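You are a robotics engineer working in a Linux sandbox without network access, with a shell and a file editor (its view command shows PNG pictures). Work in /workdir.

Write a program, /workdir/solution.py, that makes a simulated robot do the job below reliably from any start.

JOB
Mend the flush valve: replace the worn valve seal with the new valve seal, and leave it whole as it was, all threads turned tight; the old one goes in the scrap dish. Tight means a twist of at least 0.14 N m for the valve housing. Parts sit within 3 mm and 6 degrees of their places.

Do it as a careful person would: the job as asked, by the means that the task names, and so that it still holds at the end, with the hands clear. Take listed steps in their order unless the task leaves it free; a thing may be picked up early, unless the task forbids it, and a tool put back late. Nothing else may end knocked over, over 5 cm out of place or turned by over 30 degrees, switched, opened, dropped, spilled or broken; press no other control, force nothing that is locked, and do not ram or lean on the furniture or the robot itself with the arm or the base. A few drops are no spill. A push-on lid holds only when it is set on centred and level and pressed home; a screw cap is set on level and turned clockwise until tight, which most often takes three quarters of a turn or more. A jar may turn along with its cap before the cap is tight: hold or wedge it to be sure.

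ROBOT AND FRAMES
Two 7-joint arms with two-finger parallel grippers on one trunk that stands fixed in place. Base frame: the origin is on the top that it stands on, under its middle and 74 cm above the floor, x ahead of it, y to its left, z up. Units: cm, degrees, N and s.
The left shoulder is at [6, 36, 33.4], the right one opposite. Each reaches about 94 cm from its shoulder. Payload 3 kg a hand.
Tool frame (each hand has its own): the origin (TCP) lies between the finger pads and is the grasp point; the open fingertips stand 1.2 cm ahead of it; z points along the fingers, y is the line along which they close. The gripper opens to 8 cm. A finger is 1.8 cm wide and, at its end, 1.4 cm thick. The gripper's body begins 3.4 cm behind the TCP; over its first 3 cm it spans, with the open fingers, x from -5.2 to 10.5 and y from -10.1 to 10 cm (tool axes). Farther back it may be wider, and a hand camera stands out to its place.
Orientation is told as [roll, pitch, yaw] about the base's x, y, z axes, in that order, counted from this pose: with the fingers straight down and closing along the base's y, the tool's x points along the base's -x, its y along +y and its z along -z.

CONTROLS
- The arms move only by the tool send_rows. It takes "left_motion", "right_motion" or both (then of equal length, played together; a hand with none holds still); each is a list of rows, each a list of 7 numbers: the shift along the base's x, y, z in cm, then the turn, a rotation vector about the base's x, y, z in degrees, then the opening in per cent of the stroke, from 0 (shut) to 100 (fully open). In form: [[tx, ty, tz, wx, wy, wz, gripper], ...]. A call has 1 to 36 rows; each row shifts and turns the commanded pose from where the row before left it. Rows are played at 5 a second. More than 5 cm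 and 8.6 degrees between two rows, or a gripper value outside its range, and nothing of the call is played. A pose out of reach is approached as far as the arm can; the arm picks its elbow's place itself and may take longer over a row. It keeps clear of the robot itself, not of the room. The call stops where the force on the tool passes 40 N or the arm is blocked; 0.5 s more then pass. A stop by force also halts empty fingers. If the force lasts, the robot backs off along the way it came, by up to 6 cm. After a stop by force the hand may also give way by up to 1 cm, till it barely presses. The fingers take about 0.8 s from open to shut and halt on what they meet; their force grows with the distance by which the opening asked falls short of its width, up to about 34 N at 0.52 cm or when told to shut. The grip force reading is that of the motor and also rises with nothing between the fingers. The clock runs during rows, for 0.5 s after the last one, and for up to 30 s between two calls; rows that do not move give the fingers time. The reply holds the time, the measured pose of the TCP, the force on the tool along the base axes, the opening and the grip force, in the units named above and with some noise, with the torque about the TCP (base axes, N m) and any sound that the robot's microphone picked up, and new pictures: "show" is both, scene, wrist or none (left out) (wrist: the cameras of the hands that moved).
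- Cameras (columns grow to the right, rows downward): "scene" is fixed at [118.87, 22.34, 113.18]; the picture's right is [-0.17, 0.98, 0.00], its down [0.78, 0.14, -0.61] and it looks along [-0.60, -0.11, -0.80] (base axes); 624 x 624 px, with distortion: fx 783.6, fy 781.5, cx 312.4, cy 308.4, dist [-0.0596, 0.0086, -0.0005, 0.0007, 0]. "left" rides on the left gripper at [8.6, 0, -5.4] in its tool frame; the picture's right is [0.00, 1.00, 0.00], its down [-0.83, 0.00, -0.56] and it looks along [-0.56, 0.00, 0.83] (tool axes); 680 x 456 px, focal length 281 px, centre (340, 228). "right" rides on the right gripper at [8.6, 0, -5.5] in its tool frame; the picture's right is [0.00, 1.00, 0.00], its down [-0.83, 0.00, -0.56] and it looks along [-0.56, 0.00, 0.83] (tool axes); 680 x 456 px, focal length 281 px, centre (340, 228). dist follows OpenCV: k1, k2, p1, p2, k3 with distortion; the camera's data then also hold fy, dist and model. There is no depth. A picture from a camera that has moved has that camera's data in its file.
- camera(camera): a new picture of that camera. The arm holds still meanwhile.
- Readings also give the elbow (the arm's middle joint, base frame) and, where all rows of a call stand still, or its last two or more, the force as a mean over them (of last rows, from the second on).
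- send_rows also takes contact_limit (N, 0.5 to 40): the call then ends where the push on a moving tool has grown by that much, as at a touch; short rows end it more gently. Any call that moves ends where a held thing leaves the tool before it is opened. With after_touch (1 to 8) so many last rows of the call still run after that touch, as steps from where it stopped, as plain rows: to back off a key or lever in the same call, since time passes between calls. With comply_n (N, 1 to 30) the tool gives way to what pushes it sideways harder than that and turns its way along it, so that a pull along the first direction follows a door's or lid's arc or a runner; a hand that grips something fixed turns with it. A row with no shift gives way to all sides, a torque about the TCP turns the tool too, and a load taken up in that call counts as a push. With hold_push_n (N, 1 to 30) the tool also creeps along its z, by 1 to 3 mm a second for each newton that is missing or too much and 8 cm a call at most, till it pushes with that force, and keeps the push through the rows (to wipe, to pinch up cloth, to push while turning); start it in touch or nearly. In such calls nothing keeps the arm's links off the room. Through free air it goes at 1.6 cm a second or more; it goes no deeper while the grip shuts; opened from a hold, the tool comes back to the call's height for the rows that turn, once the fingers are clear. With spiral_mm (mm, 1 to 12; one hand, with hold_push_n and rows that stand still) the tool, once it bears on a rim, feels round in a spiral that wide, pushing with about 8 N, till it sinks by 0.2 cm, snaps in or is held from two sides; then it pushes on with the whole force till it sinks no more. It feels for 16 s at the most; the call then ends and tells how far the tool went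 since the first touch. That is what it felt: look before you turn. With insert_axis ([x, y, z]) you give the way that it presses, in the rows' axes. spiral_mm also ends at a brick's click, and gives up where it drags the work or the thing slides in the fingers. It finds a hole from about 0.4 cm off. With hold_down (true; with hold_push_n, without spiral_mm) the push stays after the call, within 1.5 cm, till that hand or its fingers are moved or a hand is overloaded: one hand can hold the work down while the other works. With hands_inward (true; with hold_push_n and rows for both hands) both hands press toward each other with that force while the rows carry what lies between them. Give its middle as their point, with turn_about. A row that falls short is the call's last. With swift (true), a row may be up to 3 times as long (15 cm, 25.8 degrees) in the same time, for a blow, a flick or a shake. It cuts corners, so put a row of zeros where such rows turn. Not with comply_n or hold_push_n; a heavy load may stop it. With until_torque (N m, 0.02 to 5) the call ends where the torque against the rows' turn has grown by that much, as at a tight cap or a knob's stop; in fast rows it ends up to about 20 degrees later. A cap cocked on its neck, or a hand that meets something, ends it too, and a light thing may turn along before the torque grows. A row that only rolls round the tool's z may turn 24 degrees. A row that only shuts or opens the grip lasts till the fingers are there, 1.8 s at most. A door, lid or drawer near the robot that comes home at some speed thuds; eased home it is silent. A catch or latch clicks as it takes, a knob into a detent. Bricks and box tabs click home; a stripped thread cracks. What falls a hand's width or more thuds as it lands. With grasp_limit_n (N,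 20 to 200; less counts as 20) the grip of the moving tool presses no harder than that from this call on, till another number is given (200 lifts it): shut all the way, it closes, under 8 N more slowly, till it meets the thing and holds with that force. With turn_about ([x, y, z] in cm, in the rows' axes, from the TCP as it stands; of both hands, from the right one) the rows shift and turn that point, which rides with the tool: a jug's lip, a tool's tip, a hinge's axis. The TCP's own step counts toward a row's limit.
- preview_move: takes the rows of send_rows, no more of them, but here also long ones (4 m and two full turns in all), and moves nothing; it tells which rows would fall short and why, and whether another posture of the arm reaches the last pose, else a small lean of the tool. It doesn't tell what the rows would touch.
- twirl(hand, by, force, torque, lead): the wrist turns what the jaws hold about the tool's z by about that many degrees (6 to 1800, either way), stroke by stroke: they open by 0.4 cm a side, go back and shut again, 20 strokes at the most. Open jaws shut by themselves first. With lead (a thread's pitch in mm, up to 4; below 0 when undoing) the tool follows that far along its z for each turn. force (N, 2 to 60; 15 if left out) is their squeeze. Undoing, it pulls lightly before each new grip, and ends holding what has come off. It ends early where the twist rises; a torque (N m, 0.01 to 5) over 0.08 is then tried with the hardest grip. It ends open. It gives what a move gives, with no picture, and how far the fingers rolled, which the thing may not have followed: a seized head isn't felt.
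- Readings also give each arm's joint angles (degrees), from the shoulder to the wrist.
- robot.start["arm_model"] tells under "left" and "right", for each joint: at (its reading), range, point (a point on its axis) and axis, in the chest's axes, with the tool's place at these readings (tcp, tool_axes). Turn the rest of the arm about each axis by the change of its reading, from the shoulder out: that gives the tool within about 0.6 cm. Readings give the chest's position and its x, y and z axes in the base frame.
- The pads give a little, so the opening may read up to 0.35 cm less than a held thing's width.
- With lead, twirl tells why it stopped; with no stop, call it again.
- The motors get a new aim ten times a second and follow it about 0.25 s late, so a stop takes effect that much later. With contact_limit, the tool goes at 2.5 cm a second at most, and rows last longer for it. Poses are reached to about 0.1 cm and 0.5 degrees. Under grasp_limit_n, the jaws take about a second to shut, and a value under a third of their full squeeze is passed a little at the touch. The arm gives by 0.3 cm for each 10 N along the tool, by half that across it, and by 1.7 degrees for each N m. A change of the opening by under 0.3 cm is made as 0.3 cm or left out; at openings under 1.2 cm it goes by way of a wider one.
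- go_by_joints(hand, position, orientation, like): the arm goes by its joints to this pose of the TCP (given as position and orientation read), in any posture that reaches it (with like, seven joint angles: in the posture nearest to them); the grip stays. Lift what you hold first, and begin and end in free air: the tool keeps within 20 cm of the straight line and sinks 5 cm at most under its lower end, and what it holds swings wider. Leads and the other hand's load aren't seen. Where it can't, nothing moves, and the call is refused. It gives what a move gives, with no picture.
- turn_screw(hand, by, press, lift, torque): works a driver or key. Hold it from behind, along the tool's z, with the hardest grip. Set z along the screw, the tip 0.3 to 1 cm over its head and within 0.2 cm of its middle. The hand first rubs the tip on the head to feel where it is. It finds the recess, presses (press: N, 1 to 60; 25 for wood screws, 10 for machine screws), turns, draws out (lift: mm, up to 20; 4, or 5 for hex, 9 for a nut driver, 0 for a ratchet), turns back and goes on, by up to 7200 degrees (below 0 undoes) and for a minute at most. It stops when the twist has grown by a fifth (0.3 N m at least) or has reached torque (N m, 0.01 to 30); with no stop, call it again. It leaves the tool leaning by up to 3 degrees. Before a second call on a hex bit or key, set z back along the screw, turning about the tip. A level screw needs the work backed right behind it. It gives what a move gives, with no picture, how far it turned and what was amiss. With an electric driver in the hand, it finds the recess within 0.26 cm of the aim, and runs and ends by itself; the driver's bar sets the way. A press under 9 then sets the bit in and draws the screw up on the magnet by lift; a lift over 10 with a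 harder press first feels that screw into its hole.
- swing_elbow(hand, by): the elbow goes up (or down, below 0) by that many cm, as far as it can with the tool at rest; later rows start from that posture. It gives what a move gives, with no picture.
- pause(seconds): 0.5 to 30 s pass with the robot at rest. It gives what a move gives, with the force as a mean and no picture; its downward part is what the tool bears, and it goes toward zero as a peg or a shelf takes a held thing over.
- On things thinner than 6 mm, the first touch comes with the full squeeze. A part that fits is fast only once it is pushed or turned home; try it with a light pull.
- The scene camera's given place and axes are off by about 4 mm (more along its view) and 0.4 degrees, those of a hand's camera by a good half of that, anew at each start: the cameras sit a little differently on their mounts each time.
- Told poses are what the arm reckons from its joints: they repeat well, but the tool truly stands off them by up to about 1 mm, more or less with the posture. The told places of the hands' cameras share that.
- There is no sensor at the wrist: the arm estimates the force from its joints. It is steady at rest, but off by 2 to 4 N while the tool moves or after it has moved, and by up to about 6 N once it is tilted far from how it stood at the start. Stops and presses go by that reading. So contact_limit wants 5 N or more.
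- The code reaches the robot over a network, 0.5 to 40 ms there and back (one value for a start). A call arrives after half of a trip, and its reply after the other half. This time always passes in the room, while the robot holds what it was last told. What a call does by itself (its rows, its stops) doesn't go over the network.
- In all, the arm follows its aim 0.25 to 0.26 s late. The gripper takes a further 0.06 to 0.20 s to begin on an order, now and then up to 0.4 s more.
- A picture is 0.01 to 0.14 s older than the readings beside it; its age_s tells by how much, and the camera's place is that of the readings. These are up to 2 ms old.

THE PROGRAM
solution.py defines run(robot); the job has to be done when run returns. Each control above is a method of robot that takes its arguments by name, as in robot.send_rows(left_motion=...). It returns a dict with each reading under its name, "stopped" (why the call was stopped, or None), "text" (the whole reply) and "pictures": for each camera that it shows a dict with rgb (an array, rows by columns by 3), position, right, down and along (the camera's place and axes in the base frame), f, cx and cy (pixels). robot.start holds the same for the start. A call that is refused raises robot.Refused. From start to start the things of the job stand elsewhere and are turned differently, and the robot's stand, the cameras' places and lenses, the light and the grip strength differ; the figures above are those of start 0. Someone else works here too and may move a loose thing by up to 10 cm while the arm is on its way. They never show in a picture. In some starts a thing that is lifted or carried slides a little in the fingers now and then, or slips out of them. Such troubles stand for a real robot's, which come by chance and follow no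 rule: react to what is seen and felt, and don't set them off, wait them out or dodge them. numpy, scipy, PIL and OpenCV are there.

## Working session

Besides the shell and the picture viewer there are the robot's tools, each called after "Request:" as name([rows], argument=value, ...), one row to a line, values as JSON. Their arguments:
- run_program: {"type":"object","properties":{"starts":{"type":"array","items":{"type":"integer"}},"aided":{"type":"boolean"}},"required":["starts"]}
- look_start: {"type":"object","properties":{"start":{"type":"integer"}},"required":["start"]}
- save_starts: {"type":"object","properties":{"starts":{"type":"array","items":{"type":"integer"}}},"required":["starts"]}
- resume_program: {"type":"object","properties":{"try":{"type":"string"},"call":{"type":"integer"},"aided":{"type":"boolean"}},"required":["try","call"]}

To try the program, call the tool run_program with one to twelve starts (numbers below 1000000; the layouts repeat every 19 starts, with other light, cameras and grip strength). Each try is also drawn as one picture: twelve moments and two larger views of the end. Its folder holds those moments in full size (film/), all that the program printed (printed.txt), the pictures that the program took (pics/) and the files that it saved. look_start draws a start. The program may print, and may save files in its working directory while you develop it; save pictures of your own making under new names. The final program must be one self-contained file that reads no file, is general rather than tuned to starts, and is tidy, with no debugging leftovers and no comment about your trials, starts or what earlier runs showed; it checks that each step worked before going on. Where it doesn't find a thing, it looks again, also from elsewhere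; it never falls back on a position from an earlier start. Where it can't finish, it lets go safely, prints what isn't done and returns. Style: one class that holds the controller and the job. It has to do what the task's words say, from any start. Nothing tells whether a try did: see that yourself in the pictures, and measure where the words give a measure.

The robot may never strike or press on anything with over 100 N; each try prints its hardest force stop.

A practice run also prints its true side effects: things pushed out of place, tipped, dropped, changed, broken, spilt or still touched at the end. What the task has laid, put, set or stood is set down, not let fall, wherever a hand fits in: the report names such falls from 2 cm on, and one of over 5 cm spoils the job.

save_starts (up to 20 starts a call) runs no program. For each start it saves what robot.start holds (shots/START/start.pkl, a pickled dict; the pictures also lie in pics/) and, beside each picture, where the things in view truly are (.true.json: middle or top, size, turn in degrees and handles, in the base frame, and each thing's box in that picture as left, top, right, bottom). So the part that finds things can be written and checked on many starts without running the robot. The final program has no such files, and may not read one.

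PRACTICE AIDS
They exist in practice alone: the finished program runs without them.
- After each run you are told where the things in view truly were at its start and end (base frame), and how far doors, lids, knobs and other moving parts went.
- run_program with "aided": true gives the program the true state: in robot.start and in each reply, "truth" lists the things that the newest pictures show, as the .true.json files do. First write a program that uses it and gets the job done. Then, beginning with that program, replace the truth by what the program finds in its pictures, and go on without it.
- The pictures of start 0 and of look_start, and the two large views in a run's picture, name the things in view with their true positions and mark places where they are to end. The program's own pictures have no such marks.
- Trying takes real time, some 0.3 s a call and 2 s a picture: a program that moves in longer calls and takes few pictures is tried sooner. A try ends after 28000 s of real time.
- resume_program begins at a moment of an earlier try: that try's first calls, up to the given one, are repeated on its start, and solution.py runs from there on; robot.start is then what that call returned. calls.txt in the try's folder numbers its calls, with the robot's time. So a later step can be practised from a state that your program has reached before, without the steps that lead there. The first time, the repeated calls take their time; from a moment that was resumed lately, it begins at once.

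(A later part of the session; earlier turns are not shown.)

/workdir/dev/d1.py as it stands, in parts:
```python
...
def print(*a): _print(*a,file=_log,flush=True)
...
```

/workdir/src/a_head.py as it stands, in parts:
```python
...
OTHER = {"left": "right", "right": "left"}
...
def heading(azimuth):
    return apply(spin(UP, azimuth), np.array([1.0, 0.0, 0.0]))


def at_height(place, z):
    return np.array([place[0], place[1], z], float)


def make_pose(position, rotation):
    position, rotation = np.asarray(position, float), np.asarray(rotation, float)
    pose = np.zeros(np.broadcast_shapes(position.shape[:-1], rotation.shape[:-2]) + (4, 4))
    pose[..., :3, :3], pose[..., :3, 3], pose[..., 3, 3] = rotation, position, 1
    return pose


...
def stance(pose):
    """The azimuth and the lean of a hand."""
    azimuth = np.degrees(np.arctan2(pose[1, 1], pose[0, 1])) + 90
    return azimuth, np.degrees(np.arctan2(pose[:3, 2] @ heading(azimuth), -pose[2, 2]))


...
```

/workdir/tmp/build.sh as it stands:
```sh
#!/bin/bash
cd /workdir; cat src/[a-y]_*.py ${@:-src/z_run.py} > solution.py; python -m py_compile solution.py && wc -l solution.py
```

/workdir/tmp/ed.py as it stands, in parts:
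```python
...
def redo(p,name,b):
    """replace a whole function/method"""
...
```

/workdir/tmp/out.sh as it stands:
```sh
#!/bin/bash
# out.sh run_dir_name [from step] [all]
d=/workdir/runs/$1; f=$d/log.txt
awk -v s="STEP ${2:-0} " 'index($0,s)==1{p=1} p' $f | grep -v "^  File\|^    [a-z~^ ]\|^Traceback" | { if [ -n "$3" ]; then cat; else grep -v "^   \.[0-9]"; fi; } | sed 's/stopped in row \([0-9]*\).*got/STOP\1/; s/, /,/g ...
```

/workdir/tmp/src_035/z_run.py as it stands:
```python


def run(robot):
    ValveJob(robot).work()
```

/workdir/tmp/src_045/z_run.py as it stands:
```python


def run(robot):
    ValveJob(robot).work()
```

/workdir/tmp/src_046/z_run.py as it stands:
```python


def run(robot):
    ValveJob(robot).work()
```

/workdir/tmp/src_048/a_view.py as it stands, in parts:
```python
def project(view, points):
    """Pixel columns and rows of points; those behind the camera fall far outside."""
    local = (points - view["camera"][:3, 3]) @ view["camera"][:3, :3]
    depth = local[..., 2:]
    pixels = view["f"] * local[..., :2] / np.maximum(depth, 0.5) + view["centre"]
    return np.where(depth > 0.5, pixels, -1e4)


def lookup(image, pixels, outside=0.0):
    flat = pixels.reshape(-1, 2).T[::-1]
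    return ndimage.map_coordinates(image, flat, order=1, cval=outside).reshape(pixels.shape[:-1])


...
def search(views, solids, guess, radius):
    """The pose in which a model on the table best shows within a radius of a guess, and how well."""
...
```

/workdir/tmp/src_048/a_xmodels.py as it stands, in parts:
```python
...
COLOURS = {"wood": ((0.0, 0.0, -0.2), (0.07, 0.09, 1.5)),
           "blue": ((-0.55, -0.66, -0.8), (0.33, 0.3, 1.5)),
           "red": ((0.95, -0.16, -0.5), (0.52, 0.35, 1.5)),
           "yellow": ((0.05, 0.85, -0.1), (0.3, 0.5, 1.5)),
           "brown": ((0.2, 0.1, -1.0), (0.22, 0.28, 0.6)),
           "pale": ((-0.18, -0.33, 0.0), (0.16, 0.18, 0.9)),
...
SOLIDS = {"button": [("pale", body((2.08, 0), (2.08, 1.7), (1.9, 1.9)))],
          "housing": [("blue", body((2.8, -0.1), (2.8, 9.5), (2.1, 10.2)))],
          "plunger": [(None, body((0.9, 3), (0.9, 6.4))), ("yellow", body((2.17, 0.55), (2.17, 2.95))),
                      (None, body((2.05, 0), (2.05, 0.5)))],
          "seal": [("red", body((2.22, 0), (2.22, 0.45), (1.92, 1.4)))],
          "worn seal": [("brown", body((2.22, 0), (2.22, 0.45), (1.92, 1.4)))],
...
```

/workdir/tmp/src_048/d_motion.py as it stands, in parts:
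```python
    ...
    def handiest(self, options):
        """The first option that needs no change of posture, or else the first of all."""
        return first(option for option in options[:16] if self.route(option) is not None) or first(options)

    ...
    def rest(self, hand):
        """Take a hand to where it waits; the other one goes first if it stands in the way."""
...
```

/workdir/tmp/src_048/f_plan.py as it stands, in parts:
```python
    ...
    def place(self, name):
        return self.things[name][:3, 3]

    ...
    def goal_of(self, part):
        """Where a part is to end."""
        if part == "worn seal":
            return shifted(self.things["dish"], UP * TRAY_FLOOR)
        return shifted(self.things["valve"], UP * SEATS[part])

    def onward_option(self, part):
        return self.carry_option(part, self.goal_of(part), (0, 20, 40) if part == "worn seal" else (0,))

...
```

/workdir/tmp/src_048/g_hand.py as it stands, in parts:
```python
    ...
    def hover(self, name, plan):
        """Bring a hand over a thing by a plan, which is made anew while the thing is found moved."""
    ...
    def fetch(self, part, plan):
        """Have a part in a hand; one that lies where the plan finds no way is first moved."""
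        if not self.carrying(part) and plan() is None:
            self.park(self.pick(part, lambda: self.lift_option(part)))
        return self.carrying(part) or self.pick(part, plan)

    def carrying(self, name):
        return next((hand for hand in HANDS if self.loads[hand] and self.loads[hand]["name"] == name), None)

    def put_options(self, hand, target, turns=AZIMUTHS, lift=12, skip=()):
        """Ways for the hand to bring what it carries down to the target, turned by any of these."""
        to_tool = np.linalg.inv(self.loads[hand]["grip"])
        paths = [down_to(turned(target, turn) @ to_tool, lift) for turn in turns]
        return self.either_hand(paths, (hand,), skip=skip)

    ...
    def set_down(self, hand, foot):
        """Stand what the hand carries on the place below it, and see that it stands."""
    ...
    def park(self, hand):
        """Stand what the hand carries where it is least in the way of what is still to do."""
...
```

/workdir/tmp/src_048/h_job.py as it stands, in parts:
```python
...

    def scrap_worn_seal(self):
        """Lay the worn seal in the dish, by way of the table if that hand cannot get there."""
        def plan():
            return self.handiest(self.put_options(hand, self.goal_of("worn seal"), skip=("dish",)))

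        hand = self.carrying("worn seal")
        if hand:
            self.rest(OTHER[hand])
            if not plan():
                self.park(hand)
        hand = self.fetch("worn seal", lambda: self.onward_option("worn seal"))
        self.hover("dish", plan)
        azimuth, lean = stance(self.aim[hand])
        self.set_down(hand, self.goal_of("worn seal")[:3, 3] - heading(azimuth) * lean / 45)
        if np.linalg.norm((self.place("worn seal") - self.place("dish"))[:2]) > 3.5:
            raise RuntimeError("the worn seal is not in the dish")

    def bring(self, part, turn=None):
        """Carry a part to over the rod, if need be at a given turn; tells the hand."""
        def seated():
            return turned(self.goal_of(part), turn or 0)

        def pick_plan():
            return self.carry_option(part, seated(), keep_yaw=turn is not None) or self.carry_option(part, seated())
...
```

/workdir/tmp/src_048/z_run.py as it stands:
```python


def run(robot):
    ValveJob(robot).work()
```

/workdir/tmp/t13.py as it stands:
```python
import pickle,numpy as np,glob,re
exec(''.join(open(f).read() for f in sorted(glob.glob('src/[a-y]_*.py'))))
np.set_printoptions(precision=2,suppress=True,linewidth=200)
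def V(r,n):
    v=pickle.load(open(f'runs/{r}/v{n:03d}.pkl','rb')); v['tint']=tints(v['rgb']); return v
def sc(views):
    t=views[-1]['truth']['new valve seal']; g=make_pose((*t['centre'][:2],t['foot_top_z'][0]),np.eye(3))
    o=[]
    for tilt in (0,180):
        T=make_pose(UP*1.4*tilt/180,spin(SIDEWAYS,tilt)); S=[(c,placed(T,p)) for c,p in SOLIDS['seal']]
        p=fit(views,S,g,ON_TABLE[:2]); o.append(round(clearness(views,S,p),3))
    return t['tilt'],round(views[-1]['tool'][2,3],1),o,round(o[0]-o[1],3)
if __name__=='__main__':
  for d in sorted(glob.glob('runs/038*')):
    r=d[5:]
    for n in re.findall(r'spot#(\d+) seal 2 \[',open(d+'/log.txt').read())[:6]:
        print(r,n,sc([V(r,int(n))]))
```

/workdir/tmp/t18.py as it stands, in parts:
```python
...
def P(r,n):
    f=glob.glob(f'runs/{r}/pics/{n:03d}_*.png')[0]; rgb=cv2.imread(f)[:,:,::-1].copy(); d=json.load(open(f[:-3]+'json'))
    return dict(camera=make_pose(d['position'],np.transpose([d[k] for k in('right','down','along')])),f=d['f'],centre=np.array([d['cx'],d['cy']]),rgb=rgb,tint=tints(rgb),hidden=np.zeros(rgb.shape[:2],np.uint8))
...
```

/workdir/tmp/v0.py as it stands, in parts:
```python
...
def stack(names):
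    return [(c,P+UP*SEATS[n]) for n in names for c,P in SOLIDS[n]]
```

View /workdir/tmp/o.png

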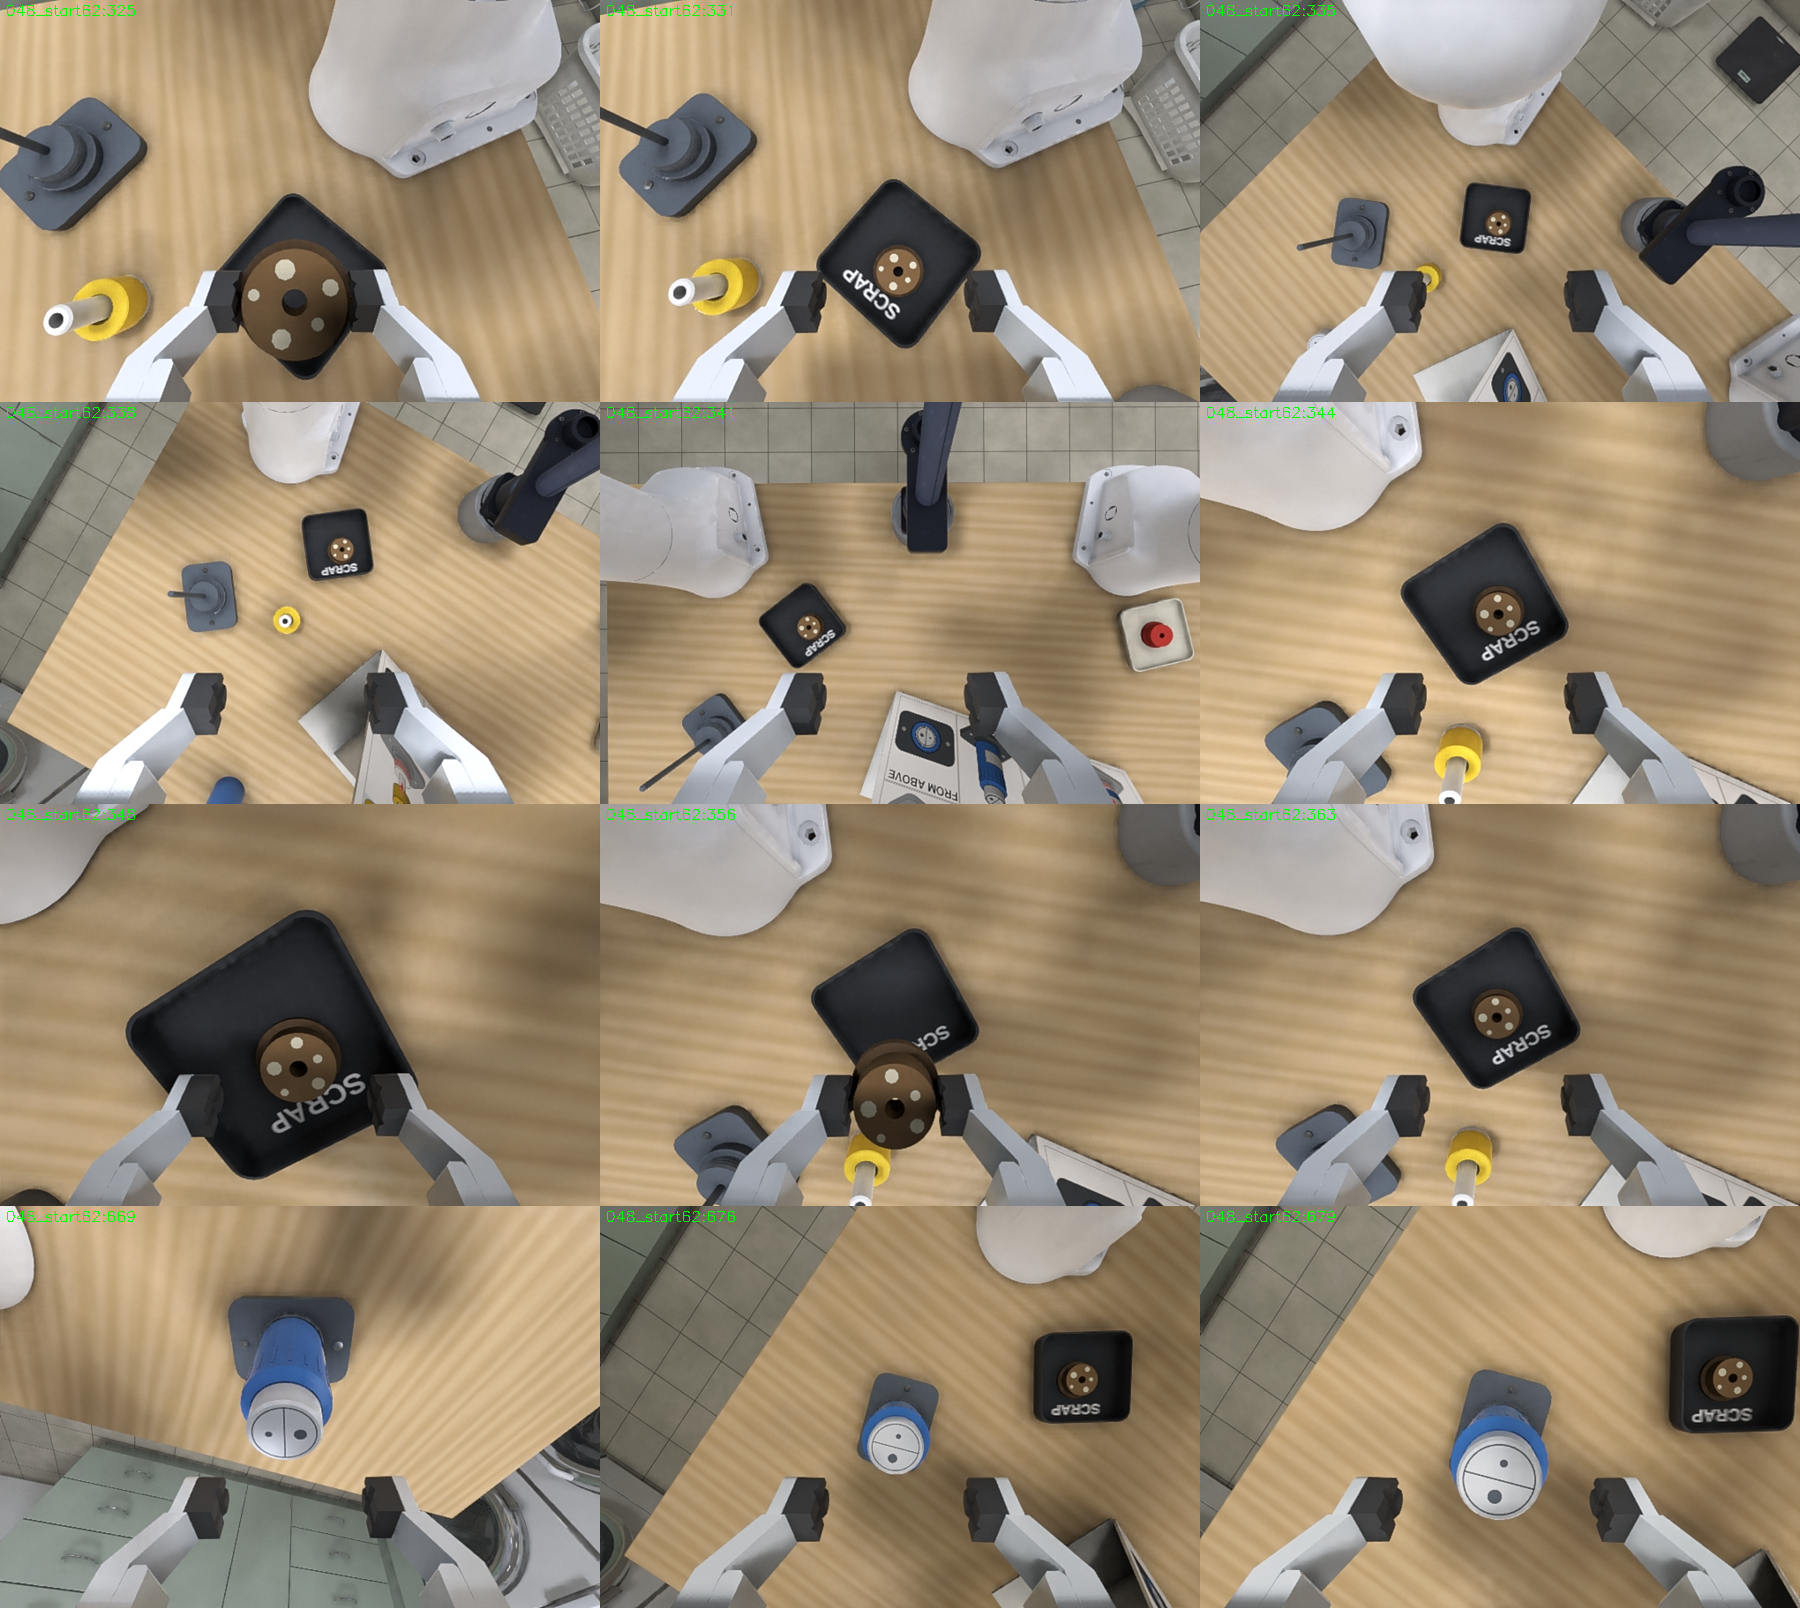

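```bash
cd /workdir && grep -l "spot#.* worn seal .* 0\.  *\]" runs/*/log.txt; cat > tmp/t19.py <<'E'
exec(open('tmp/t18.py').read().split("if __name__=='__main__':\n  for d in sorted(glob.glob('runs/03[")[0])
W=[]
for d in sorted(glob.glob('runs/038*'))+sorted(glob.glob('runs/033*')):
    r=d[5:]
    for n in re.findall(r'spot#(\d+) (?:button|plunger) 2',open(d+'/log.txt').read())[:6]:
        v=V(r,int(n)); nm=re.search(rf'spot#{n} (button|plunger)',open(d+'/log.txt').read()).group(1); p=v['things'][nm][:3,3]
        px=project(v,p+np.array([4,5.])[:,None,None]*heading(np.arange(0,360,5))); ok=lookup(v['hidden'],px,1)==0
        T=np.stack([lookup(v['tint'][...,k],px) for k in range(3)],-1)[ok]; W.append(T[(abs(T[:,:2])<.13).all(1)])
W=np.concatenate(W)
for lo in np.arange(-1.2,.3,.2):
    m=(W[:,2]>lo)&(W[:,2]<lo+.2)
    if m.sum()>5: print(round(lo,1),m.sum(),W[m].mean(0),W[m].std(0).round(3))
E
python3 tmp/t19.py
```

```text
runs/025_start16/log.txt
runs/031_start0/log.txt
runs/031_start4/log.txt
runs/032_start1/log.txt
runs/032_start14/log.txt
runs/032_start15/log.txt
runs/032_start2/log.txt
runs/032_start7/log.txt
runs/033_start21/log.txt
runs/033_start22/log.txt
runs/033_start27/log.txt
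runs/033_start28/log.txt
runs/033_start30/log.txt
runs/033_start31/log.txt
runs/038_start24/log.txt
runs/038_start37/log.txt
runs/038_start38/log.txt
runs/038_start39/log.txt
runs/038_start41/log.txt
runs/038_start44/log.txt
runs/038_start45/log.txt
runs/038_start48/log.txt
runs/038_start51/log.txt
runs/038_start54/log.txt
runs/038_start55/log.txt
-1.0 10 [-0.    0.01 -0.85] [0.02 0.04 0.03]
-0.8 94 [ 0.01  0.01 -0.66] [0.02 0.02 0.05]
-0.6 676 [ 0.02  0.01 -0.49] [0.01 0.02 0.06]
-0.4 1340 [ 0.02  0.01 -0.28] [0.01 0.02 0.06]
-0.2 5887 [ 0.    0.01 -0.07] [0.01 0.02 0.05]
-0.0 5542 [-0.   -0.    0.05] [0.01 0.02 0.04]
0.2 54 [-0.01 -0.01  0.23] [0.01 0.02 0.02]
```

```bash
cd /workdir && grep "spot#.* worn seal" runs/*/log.txt | grep -v " 0\.4 *\] " | cut -c1-150 | head -20; cat > tmp/t20.py <<'E'
exec(open('tmp/t18.py').read().split("if __name__=='__main__':\n  for d in sorted(glob.glob('runs/03[")[0])
D=[]
for d in sorted(glob.glob('runs/03[238]*')):
    r=d[5:]
    for n in re.findall(r'spot#(\d+) worn seal',open(d+'/log.txt').read())[:1]:
        v=V(r,int(n)); t=v['truth']['worn valve seal']; D.append((v,np.array([*t['centre'][:2],0])))
F=[(P('048_start71',n),np.array((21.8,3.5,0))) for n in (270,274,277,280,284,289,292,295)]+[(P('048_start62',n),np.array((19.2,-19.3,0))) for n in (331,335,338,341,344)]
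N=[]
for d in sorted(glob.glob('runs/038*')):
    r=d[5:]
    for n in re.findall(r'spot#(\d+) (?:button) 2',open(d+'/log.txt').read())[:1]+re.findall(r'spot#(\d+) (?:seal) 2',open(d+'/log.txt').read())[:1]:
        v=V(r,int(n)); N.append((v,at_height(v['tool'][:3,3],0)))
def ev(L,rad):
    o=[]
    for v,p in L:
        v.pop('brown',None); q,s=search([v],SOLIDS['worn seal'],make_pose(p+(.5,.5,0),np.eye(3)),rad); o.append((s,np.linalg.norm((q[:3,3]-p)[:2])))
    return np.array(o).T
for c in [COLOURS['brown'],((.13,.08,-.8),(.085,.2,.9)),((.13,.08,-.8),(.1,.22,.9)),((.12,.07,-.85),(.11,.22,.8)),((.11,.06,-.9),(.12,.25,.8)),((.1,.06,-.8),(.12,.2,.7))]:
    COLOURS['brown']=c; a=ev(D,14); b=ev(F,14); n=ev(N,14)
    print(c,'\n dish',a[0].min().round(2),a[0].mean().round(2),a[1].max().round(2),'\n hard',b[0],b[1].max().round(1),'\n none',np.sort(n[0])[-5:])
E
python3 tmp/t20.py
```

```text
runs/032_start2/log.txt:  spot#290 worn seal 2 NOT FOUND (array([ 20.2, -15.1,   0.4]), -69.0, 0)
runs/032_start2/log.txt:  spot#290 worn seal 14 NOT FOUND (array([ 20.2, -15.1,   0.4]), -69.0, 0)
runs/032_start2/log.txt:  spot#293 worn seal 23 NOT FOUND (array([ 20.2, -15.1,   0.4]), -69.0, 0)
runs/032_start2/log.txt:  spot#295 worn seal 31 NOT FOUND (array([ 20.2, -15.1,   0.4]), -69.0, 0)
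((0.2, 0.1, -1.0), (0.22, 0.28, 0.6)) 
 dish 0.37 0.66 0.24 
 hard [0.34 0.27 0.37 0.33 0.3  0.65 0.35 0.39 0.45 0.26 0.42 0.46 0.69] 15.5 
 none [0.1  0.1  0.11 0.12 0.16]
((0.13, 0.08, -0.8), (0.085, 0.2, 0.9)) 
 dish 0.67 0.8 0.25 
 hard [0.79 0.54 0.6  0.38 0.5  0.63 0.8  0.65 0.82 0.55 0.63 0.63 0.74] 1.0 
 none [0.05 0.05 0.05 0.06 0.07]
((0.13, 0.08, -0.8), (0.1, 0.22, 0.9)) 
 dish 0.75 0.86 0.25 
 hard [0.83 0.6  0.67 0.47 0.56 0.69 0.83 0.59 0.86 0.61 0.71 0.68 0.8 ] 0.9 
 none [0.06 0.08 0.08 0.08 0.11]
((0.12, 0.07, -0.85), (0.11, 0.22, 0.8)) 
 dish 0.82 0.9 0.26 
 hard [0.82 0.62 0.69 0.52 0.59 0.73 0.81 0.53 0.87 0.63 0.75 0.69 0.87] 0.9 
 none [0.1  0.1  0.11 0.11 0.15]
((0.11, 0.06, -0.9), (0.12, 0.25, 0.8)) 
 dish 0.81 0.91 0.27 
 hard [0.75 0.63 0.71 0.56 0.6  0.77 0.71 0.48 0.87 0.65 0.77 0.69 0.9 ] 0.9 
 none [0.13 0.13 0.13 0.14 0.19]
((0.1, 0.06, -0.8), (0.12, 0.2, 0.7)) 
 dish 0.84 0.91 0.3 
 hard [0.84 0.68 0.74 0.6  0.63 0.73 0.81 0.52 0.91 0.7  0.81 0.69 0.91] 0.9 
 none [0.14 0.15 0.15 0.16 0.21]
```

```bash
cd /workdir && python3 - <<'E'
import sys,re; sys.path.insert(0,'tmp'); from ed import *
rep('a_xmodels','"brown": ((0.2, 0.1, -1.0), (0.22, 0.28, 0.6))','"brown": ((0.12, 0.07, -0.85), (0.11, 0.22, 0.8))')
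redo('h_job','scrap_worn_seal','''
    def scrap_worn_seal(self):
        """Lay the worn seal in the dish, by way of the table if that hand cannot get there."""
        def plan():
            return self.handiest(self.put_options(hand, self.goal_of("worn seal"), skip=("dish",)))

        def scrapped():
            return np.linalg.norm((self.place("worn seal") - self.place("dish"))[:2]) < 3.5

        hand = self.carrying("worn seal")
        if hand:
            self.rest(OTHER[hand])
            if not plan():
                self.park(hand)
        elif scrapped():
            return
        hand = self.fetch("worn seal", lambda: self.onward_option("worn seal"))
        self.hover("dish", plan)
        azimuth, lean = stance(self.aim[hand])
        self.set_down(hand, self.goal_of("worn seal")[:3, 3] - heading(azimuth) * lean / 45)
        if not scrapped():
            raise RuntimeError("the worn seal is not in the dish")
''')
E
tmp/build.sh dev/d1.py
```

```text
1918 solution.py
```

Request:
run_program(starts=[62,65,75], aided=true)

```text
start 62: the program ran to its end; ended at 1017 s after 680 calls; force stops 0; side effects: none; picture: runs/049_start62/film.png
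truly, at the start (base frame, cm): valve base middle [6.8, 16.5, 6.9], turned -104.0 degrees; new valve seal middle [19.9, 40.4, 1.1], turned -77.0 degrees; valve housing middle [6.8, 16.5, 7.3], turned -104.0 degrees; flush button middle [6.8, 16.5, 13.4], turned -104.0 degrees; scrap dish top [17.9, -19.8, 0.4], turned 127.0 degrees; valve leaflet middle [45.5, 12.2, 13.3], turned -110.0 degrees; yellow t-shirt middle [40.9, 65.0, 4.2], its own corners (two of the hem, then the upper outer ends) [[40.8, 72.3, 0.5], [42.3, 65.0, 0.5], [31.5, 59.6, 0.5], [49.4, 69.9, 0.5]], the middle of its top edge [40.0, 57.0, 1.1], 19% lying open; small washing basket middle [41.0, 65.0, 4.3], turned -180.0 degrees
truly, at the end (base frame, cm): valve base middle [6.8, 16.4, 6.9], turned -104.0 degrees; valve housing middle [6.8, 16.4, 7.3], turned -57.0 degrees; flush button middle [6.8, 16.4, 13.4], turned -104.0 degrees; worn valve seal middle [18.2, -19.1, 1.1], turned 37.0 degrees; scrap dish top [17.9, -19.9, 0.4], turned 127.0 degrees; yellow t-shirt middle [40.9, 65.0, 4.2], its own corners (two of the hem, then the upper outer ends) [[40.8, 72.3, 0.5], [42.3, 65.0, 0.5], [31.5, 59.6, 0.5], [49.4, 69.9, 0.5]], the middle of its top edge [40.0, 57.0, 1.1], 19% lying open
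truly, parts that move: teal gift box lid flap turns from 90 (shut) to 0 (open) degrees: 0 at the start, 0 to 0 on the way, 0 at the end; teal gift box right lid wing turns from 90 (shut) to 0 (open) degrees: 0 at the start, 0 to 0 on the way, 0 at the end; teal gift box lid turns from 90 (shut) to 0 (open) degrees: 0 at the start, 0 to 0 on the way, 0 at the end; teal gift box right back ear turns from 90 (shut) to 0 (open) degrees: 0 at the start, 0 to 0 on the way, 0 at the end; teal gift box back wall turns from 90 (shut) to 0 (open) degrees: -0 at the start, -0 to -0 on the way, -0 at the end; teal gift box right side turns from 90 (shut) to 0 (open) degrees: 0 at the start, 0 to 0 on the way, 0 at the end; teal gift box front wall turns from 90 (shut) to 0 (open) degrees: -0 at the start, -0 to -0 on the way, -0 at the end

start 65: the program ran to its end; ended at 866 s after 584 calls; force stops 1, the hardest at 40 N; side effects: none; picture: runs/049_start65/film.png
truly, at the start (base frame, cm): valve base middle [53.0, 8.9, 6.9], turned 95.0 degrees; new valve seal middle [23.6, -14.9, 1.1], turned 40.0 degrees; valve housing middle [53.0, 8.9, 7.3], turned 95.0 degrees; flush button middle [53.0, 8.9, 13.4], turned 95.0 degrees; scrap dish top [62.5, 26.8, 0.4], turned -123.0 degrees; scrap dish middle [62.5, 26.8, 1.1], turned 57.0 degrees; valve leaflet middle [25.0, 19.5, 13.3], turned 32.0 degrees
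truly, at the end (base frame, cm): valve base middle [53.0, 8.8, 6.9], turned 94.0 degrees; valve housing middle [53.0, 8.8, 7.3], turned 123.0 degrees; flush button middle [53.0, 8.8, 13.4], turned 94.0 degrees; worn valve seal middle [63.2, 27.5, 1.1], turned 118.0 degrees; scrap dish top [62.6, 26.8, 0.4], turned -123.0 degrees

start 75: the program ran to its end; ended at 798 s after 538 calls; force stops 0; side effects: none; picture: runs/049_start75/film.png
truly, at the start (base frame, cm): valve base middle [27.8, 3.9, 6.9], turned 78.0 degrees; new valve seal middle [14.5, -10.7, 1.1], turned 52.0 degrees; valve housing middle [27.8, 3.9, 7.3], turned 78.0 degrees; flush button middle [27.8, 3.9, 13.4], turned 78.0 degrees; scrap dish top [54.7, 27.0, 0.4], turned -121.0 degrees; scrap dish middle [54.7, 27.0, 1.1], turned 59.0 degrees; valve leaflet middle [22.9, 25.2, 13.3], turned 47.0 degrees
truly, at the end (base frame, cm): valve base middle [27.9, 3.8, 6.9], turned 77.0 degrees; valve housing middle [27.9, 3.8, 7.3], turned 115.0 degrees; flush button middle [27.9, 3.8, 13.4], turned 77.0 degrees; worn valve seal middle [55.6, 27.6, 1.1], turned 16.0 degrees; scrap dish top [54.8, 27.0, 0.4], turned -121.0 degrees
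```

```bash
cd /workdir; grep -n "Setback\|FAILED\|REFUSED\|PREVIEW\|left the tool\|thud\|passed\|40 N" runs/049*/log.txt | cut -c1-330; W=170 tmp/out.sh 049_start62 11 all
```

```text
runs/049_start62/log.txt:338:Setback: the seal has slid in the fingers
runs/049_start62/log.txt:374:Setback: the seal has slid in the fingers
runs/049_start65/log.txt:42:   .55 94s l 13  p[51.04, -10.46, 13.52] o[0.0, -0.5, -115.6] f[0.5, 0.2, -0.5] tz0.18 w0.0 heard: thud stopped in row 13 (left hand): the held thing left the tool; the commanded pose is now the measured one
runs/049_start65/log.txt:43:Setback: the left hand has lost the button
runs/049_start65/log.txt:249:   .255 412s l 7  p[23.41, -14.76, 1.93] o[0.2, 0.2, -59.6] f[1.2, -0.8, 0.6] tz0.11 w3.15 stopped in row 2 (left hand): the force on the tool passed its limit at 40 N (the readings are from after the stop); the commanded pose is now the measured one
runs/049_start65/log.txt:250:Setback: the left hand was stopped on its way: stopped in row 2 (left hand): the force on the tool passed its limit at 40 N (the readings are from after the stop); the commanded pose is now the measured one
runs/049_start65/log.txt:284:Setback: the seal has slid in the fingers
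runs/049_start65/log.txt:309:Setback: the seal has slid in the fingers
STEP 11 stand the valve back in its place call 645 t 971.0
 POSTURE left [ 83.5 54.5 -27.9 60.9 23.9 69.3 -8.9] -> [58. 45. 5. 69. 29. 64. 87.]
 .646 973s l 4 p[35.8,-35.32,29.67] o[0.0,-0.5,-66.6] f[-1.7,-2.4,0.2] tz-0.07 w5.74 
 .647 976s l 0 {'like': [58,43,5,51,27,82,97]} p[35.97,-35.27,39.25] o[0.0,30.2,38.6] f[0.5,-2.1,-0.5] tz-0.21 w5.74 
 .648 978s l 5 p[35.89,-35.22,23.6] o[0.1,29.8,38.5] f[-0.4,-2.1,0.5] tz-0.03 w5.74 
 -> [57.7 44.9 5.4 69.4 28.8 63.6 87.3] True
 spot#650 valve 2 [ 35.88 -35.53 0. ] -156.0 err [ 0.08 -0.03 0. ] yaw 24.0 tilt 0
 .651 979s l 2 p[35.87,-35.22,23.58] o[0.1,29.8,38.5] f[-0.3,-2.1,0.4] tz-0.03 w7.71 
 .652 980s l 5 p[36.07,-35.46,17.28] o[0.1,29.8,38.5] f[0.4,-2.4,1.2] tz-0.14 w7.71 
 spot#653 valve 2 [ 35.84 -35.53 0. ] -155.9 err [ 0.04 -0.03 0. ] yaw 24.0 tilt 0
 .654 982s l 3 p[36.01,-35.49,16.25] o[0.1,30.3,38.5] f[-0.5,-2.0,0.8] tz-0.22 w7.71 
 .655 984s l 11 {'contact_limit': 8} p[35.93,-35.42,12.19] o[-0.5,29.8,38.2] f[-0.9,-1.8,1.0] tz-0.02 w7.71 
 .656 986s l 3 {'contact_limit': 7} p[35.89,-35.42,11.59] o[0.2,30.2,39.0] f[-0.7,-1.5,1.3] tz0.14 w7.71 
 .657 987s l 2 p[35.98,-35.38,11.57] o[0.1,30.3,39.0] f[-0.7,-1.5,1.0] tz0.05 w5.66 
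 .658 990s l 8 p[35.94,-35.4,23.5] o[0.2,30.3,38.6] f[-1.2,-1.3,-4.9] tz-0.18 w5.66 
 POSTURE left [56.9 45.5 6.6 68.8 28.3 63.5 87.5] -> [137. -54. -51. 164. -28. 91. 31.]
 .659 991s l 5 p[35.94,-35.39,39.13] o[0.3,30.1,38.7] f[-0.5,-1.5,-1.8] tz-0.11 w5.66 
 .660 994s l 0 {'like': [73,-15,-12,103,2,107,57]} p[26.29,0.65,53.09] o[10.4,12.7,-3.5] f[0.6,-3.0,-2.0] tz-0.41 w5.66 
 .661 995s l 0 {'like': [106,-36,-23,120,-4,114,46]} p[13.1,8.28,51.7] o[8.7,20.5,-41.5] f[-0.4,-0.8,-1.1] tz-0.14 w5.66 
 .662 997s l 0 {'like': [140,-57,-33,137,-10,121,35]} p[6.82,16.33,45.46] o[0.4,30.3,-88.3] f[0.5,-2.4,-0.5] tz-0.03 w5.66 
 .663 999s l 7 p[6.81,16.35,23.6] o[0.0,30.2,-88.4] f[0.1,-2.2,-1.3] tz-0.02 w5.66 
 -> [130.9 -50.2 -45.5 164.7 -23.9 88.3 26.2] True
 check#665 valve [ 6.75 16.53 12.03] up [0. 0.] err [-0.05 0.03 0.03] yaw 77 -104.0 tilt 0
 .666 1000s l 6 p[6.86,16.28,14.5] o[0.0,30.3,-88.4] f[1.3,-2.7,-1.1] tz0.01 w5.66 
 .667 1002s l 5 {'contact_limit': 8} p[6.79,16.32,12.56] o[0.0,30.3,-88.4] f[2.0,-2.8,-0.6] tz0.12 w5.66 
 .668 1004s l 20 {'contact_limit': 5} p[6.76,16.27,11.59] o[0.0,30.3,-88.5] f[1.0,-2.5,0.2] tz0.14 w5.66 STOP8
 .669 1005s l 2 p[6.76,16.27,11.59] o[0.0,30.3,-88.4] f[1.2,-2.4,2.7] tz0.14 w7.26 
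 .670 1007s l 7 p[6.85,16.27,23.61] o[0.0,30.3,-88.4] f[-0.8,-1.3,0.9] tz-0.27 w7.26 
 spot#671 valve 2 [ 6.69 16.5 0. ] 76.7 err [-0.11 0.1 0. ] yaw -104.0 tilt 0
STEP 12 take the hands clear call 671 t 1007.1
 POSTURE left [130.6 -49.5 -45.1 164.6 -23.5 88. 25.7] -> [ -31. -40. -19. 134. -12. 84. -105.]
 .672 1009s l 7 p[6.81,16.29,45.51] o[0.1,30.3,-88.4] f[1.4,-3.0,1.1] tz-0.1 w7.26 
 .673 1012s l 0 {'like': [78,-49,-26,136,-10,108,-15]} p[24.79,19.73,45.32] o[-14.3,14.6,-79.2] f[0.3,-3.6,0.7] tz-0.1 w7.26 
 .674 1014s l 0 {'like': [24,-44,-23,135,-11,96,-60]} p[35.95,40.15,45.51] o[-10.3,0.3,-68.1] f[-0.3,-2.0,-0.1] tz-0.09 w7.26 
 .675 1016s l 0 {'like': [-31,-40,-19,134,-12,84,-105]} p[25.01,66.05,46.02] o[-0.1,-0.1,-60.1] f[1.6,-2.6,0.0] tz-0.1 w7.26 
 .676 1017s l 2 p[25.05,66.0,46.02] o[-0.1,-0.1,-60.1] f[1.6,-2.6,0.0] tz-0.1 w7.26 
 -> [ -30.7 -39.8 -19.7 134.1 -12.4 84.2 -104.8] True
END ('valve',array([ 6.8,16.4, 0. ]),-104.0,0) ('seal',array([ 6.7,16.4, 3.4]),22.0,0) ('worn seal',array([ 18.2,-19.1, 0.4]),37.0,0) ('plunger',array([ 6.8,16.4, 4.8]),-
680 1017.0 s camera
```

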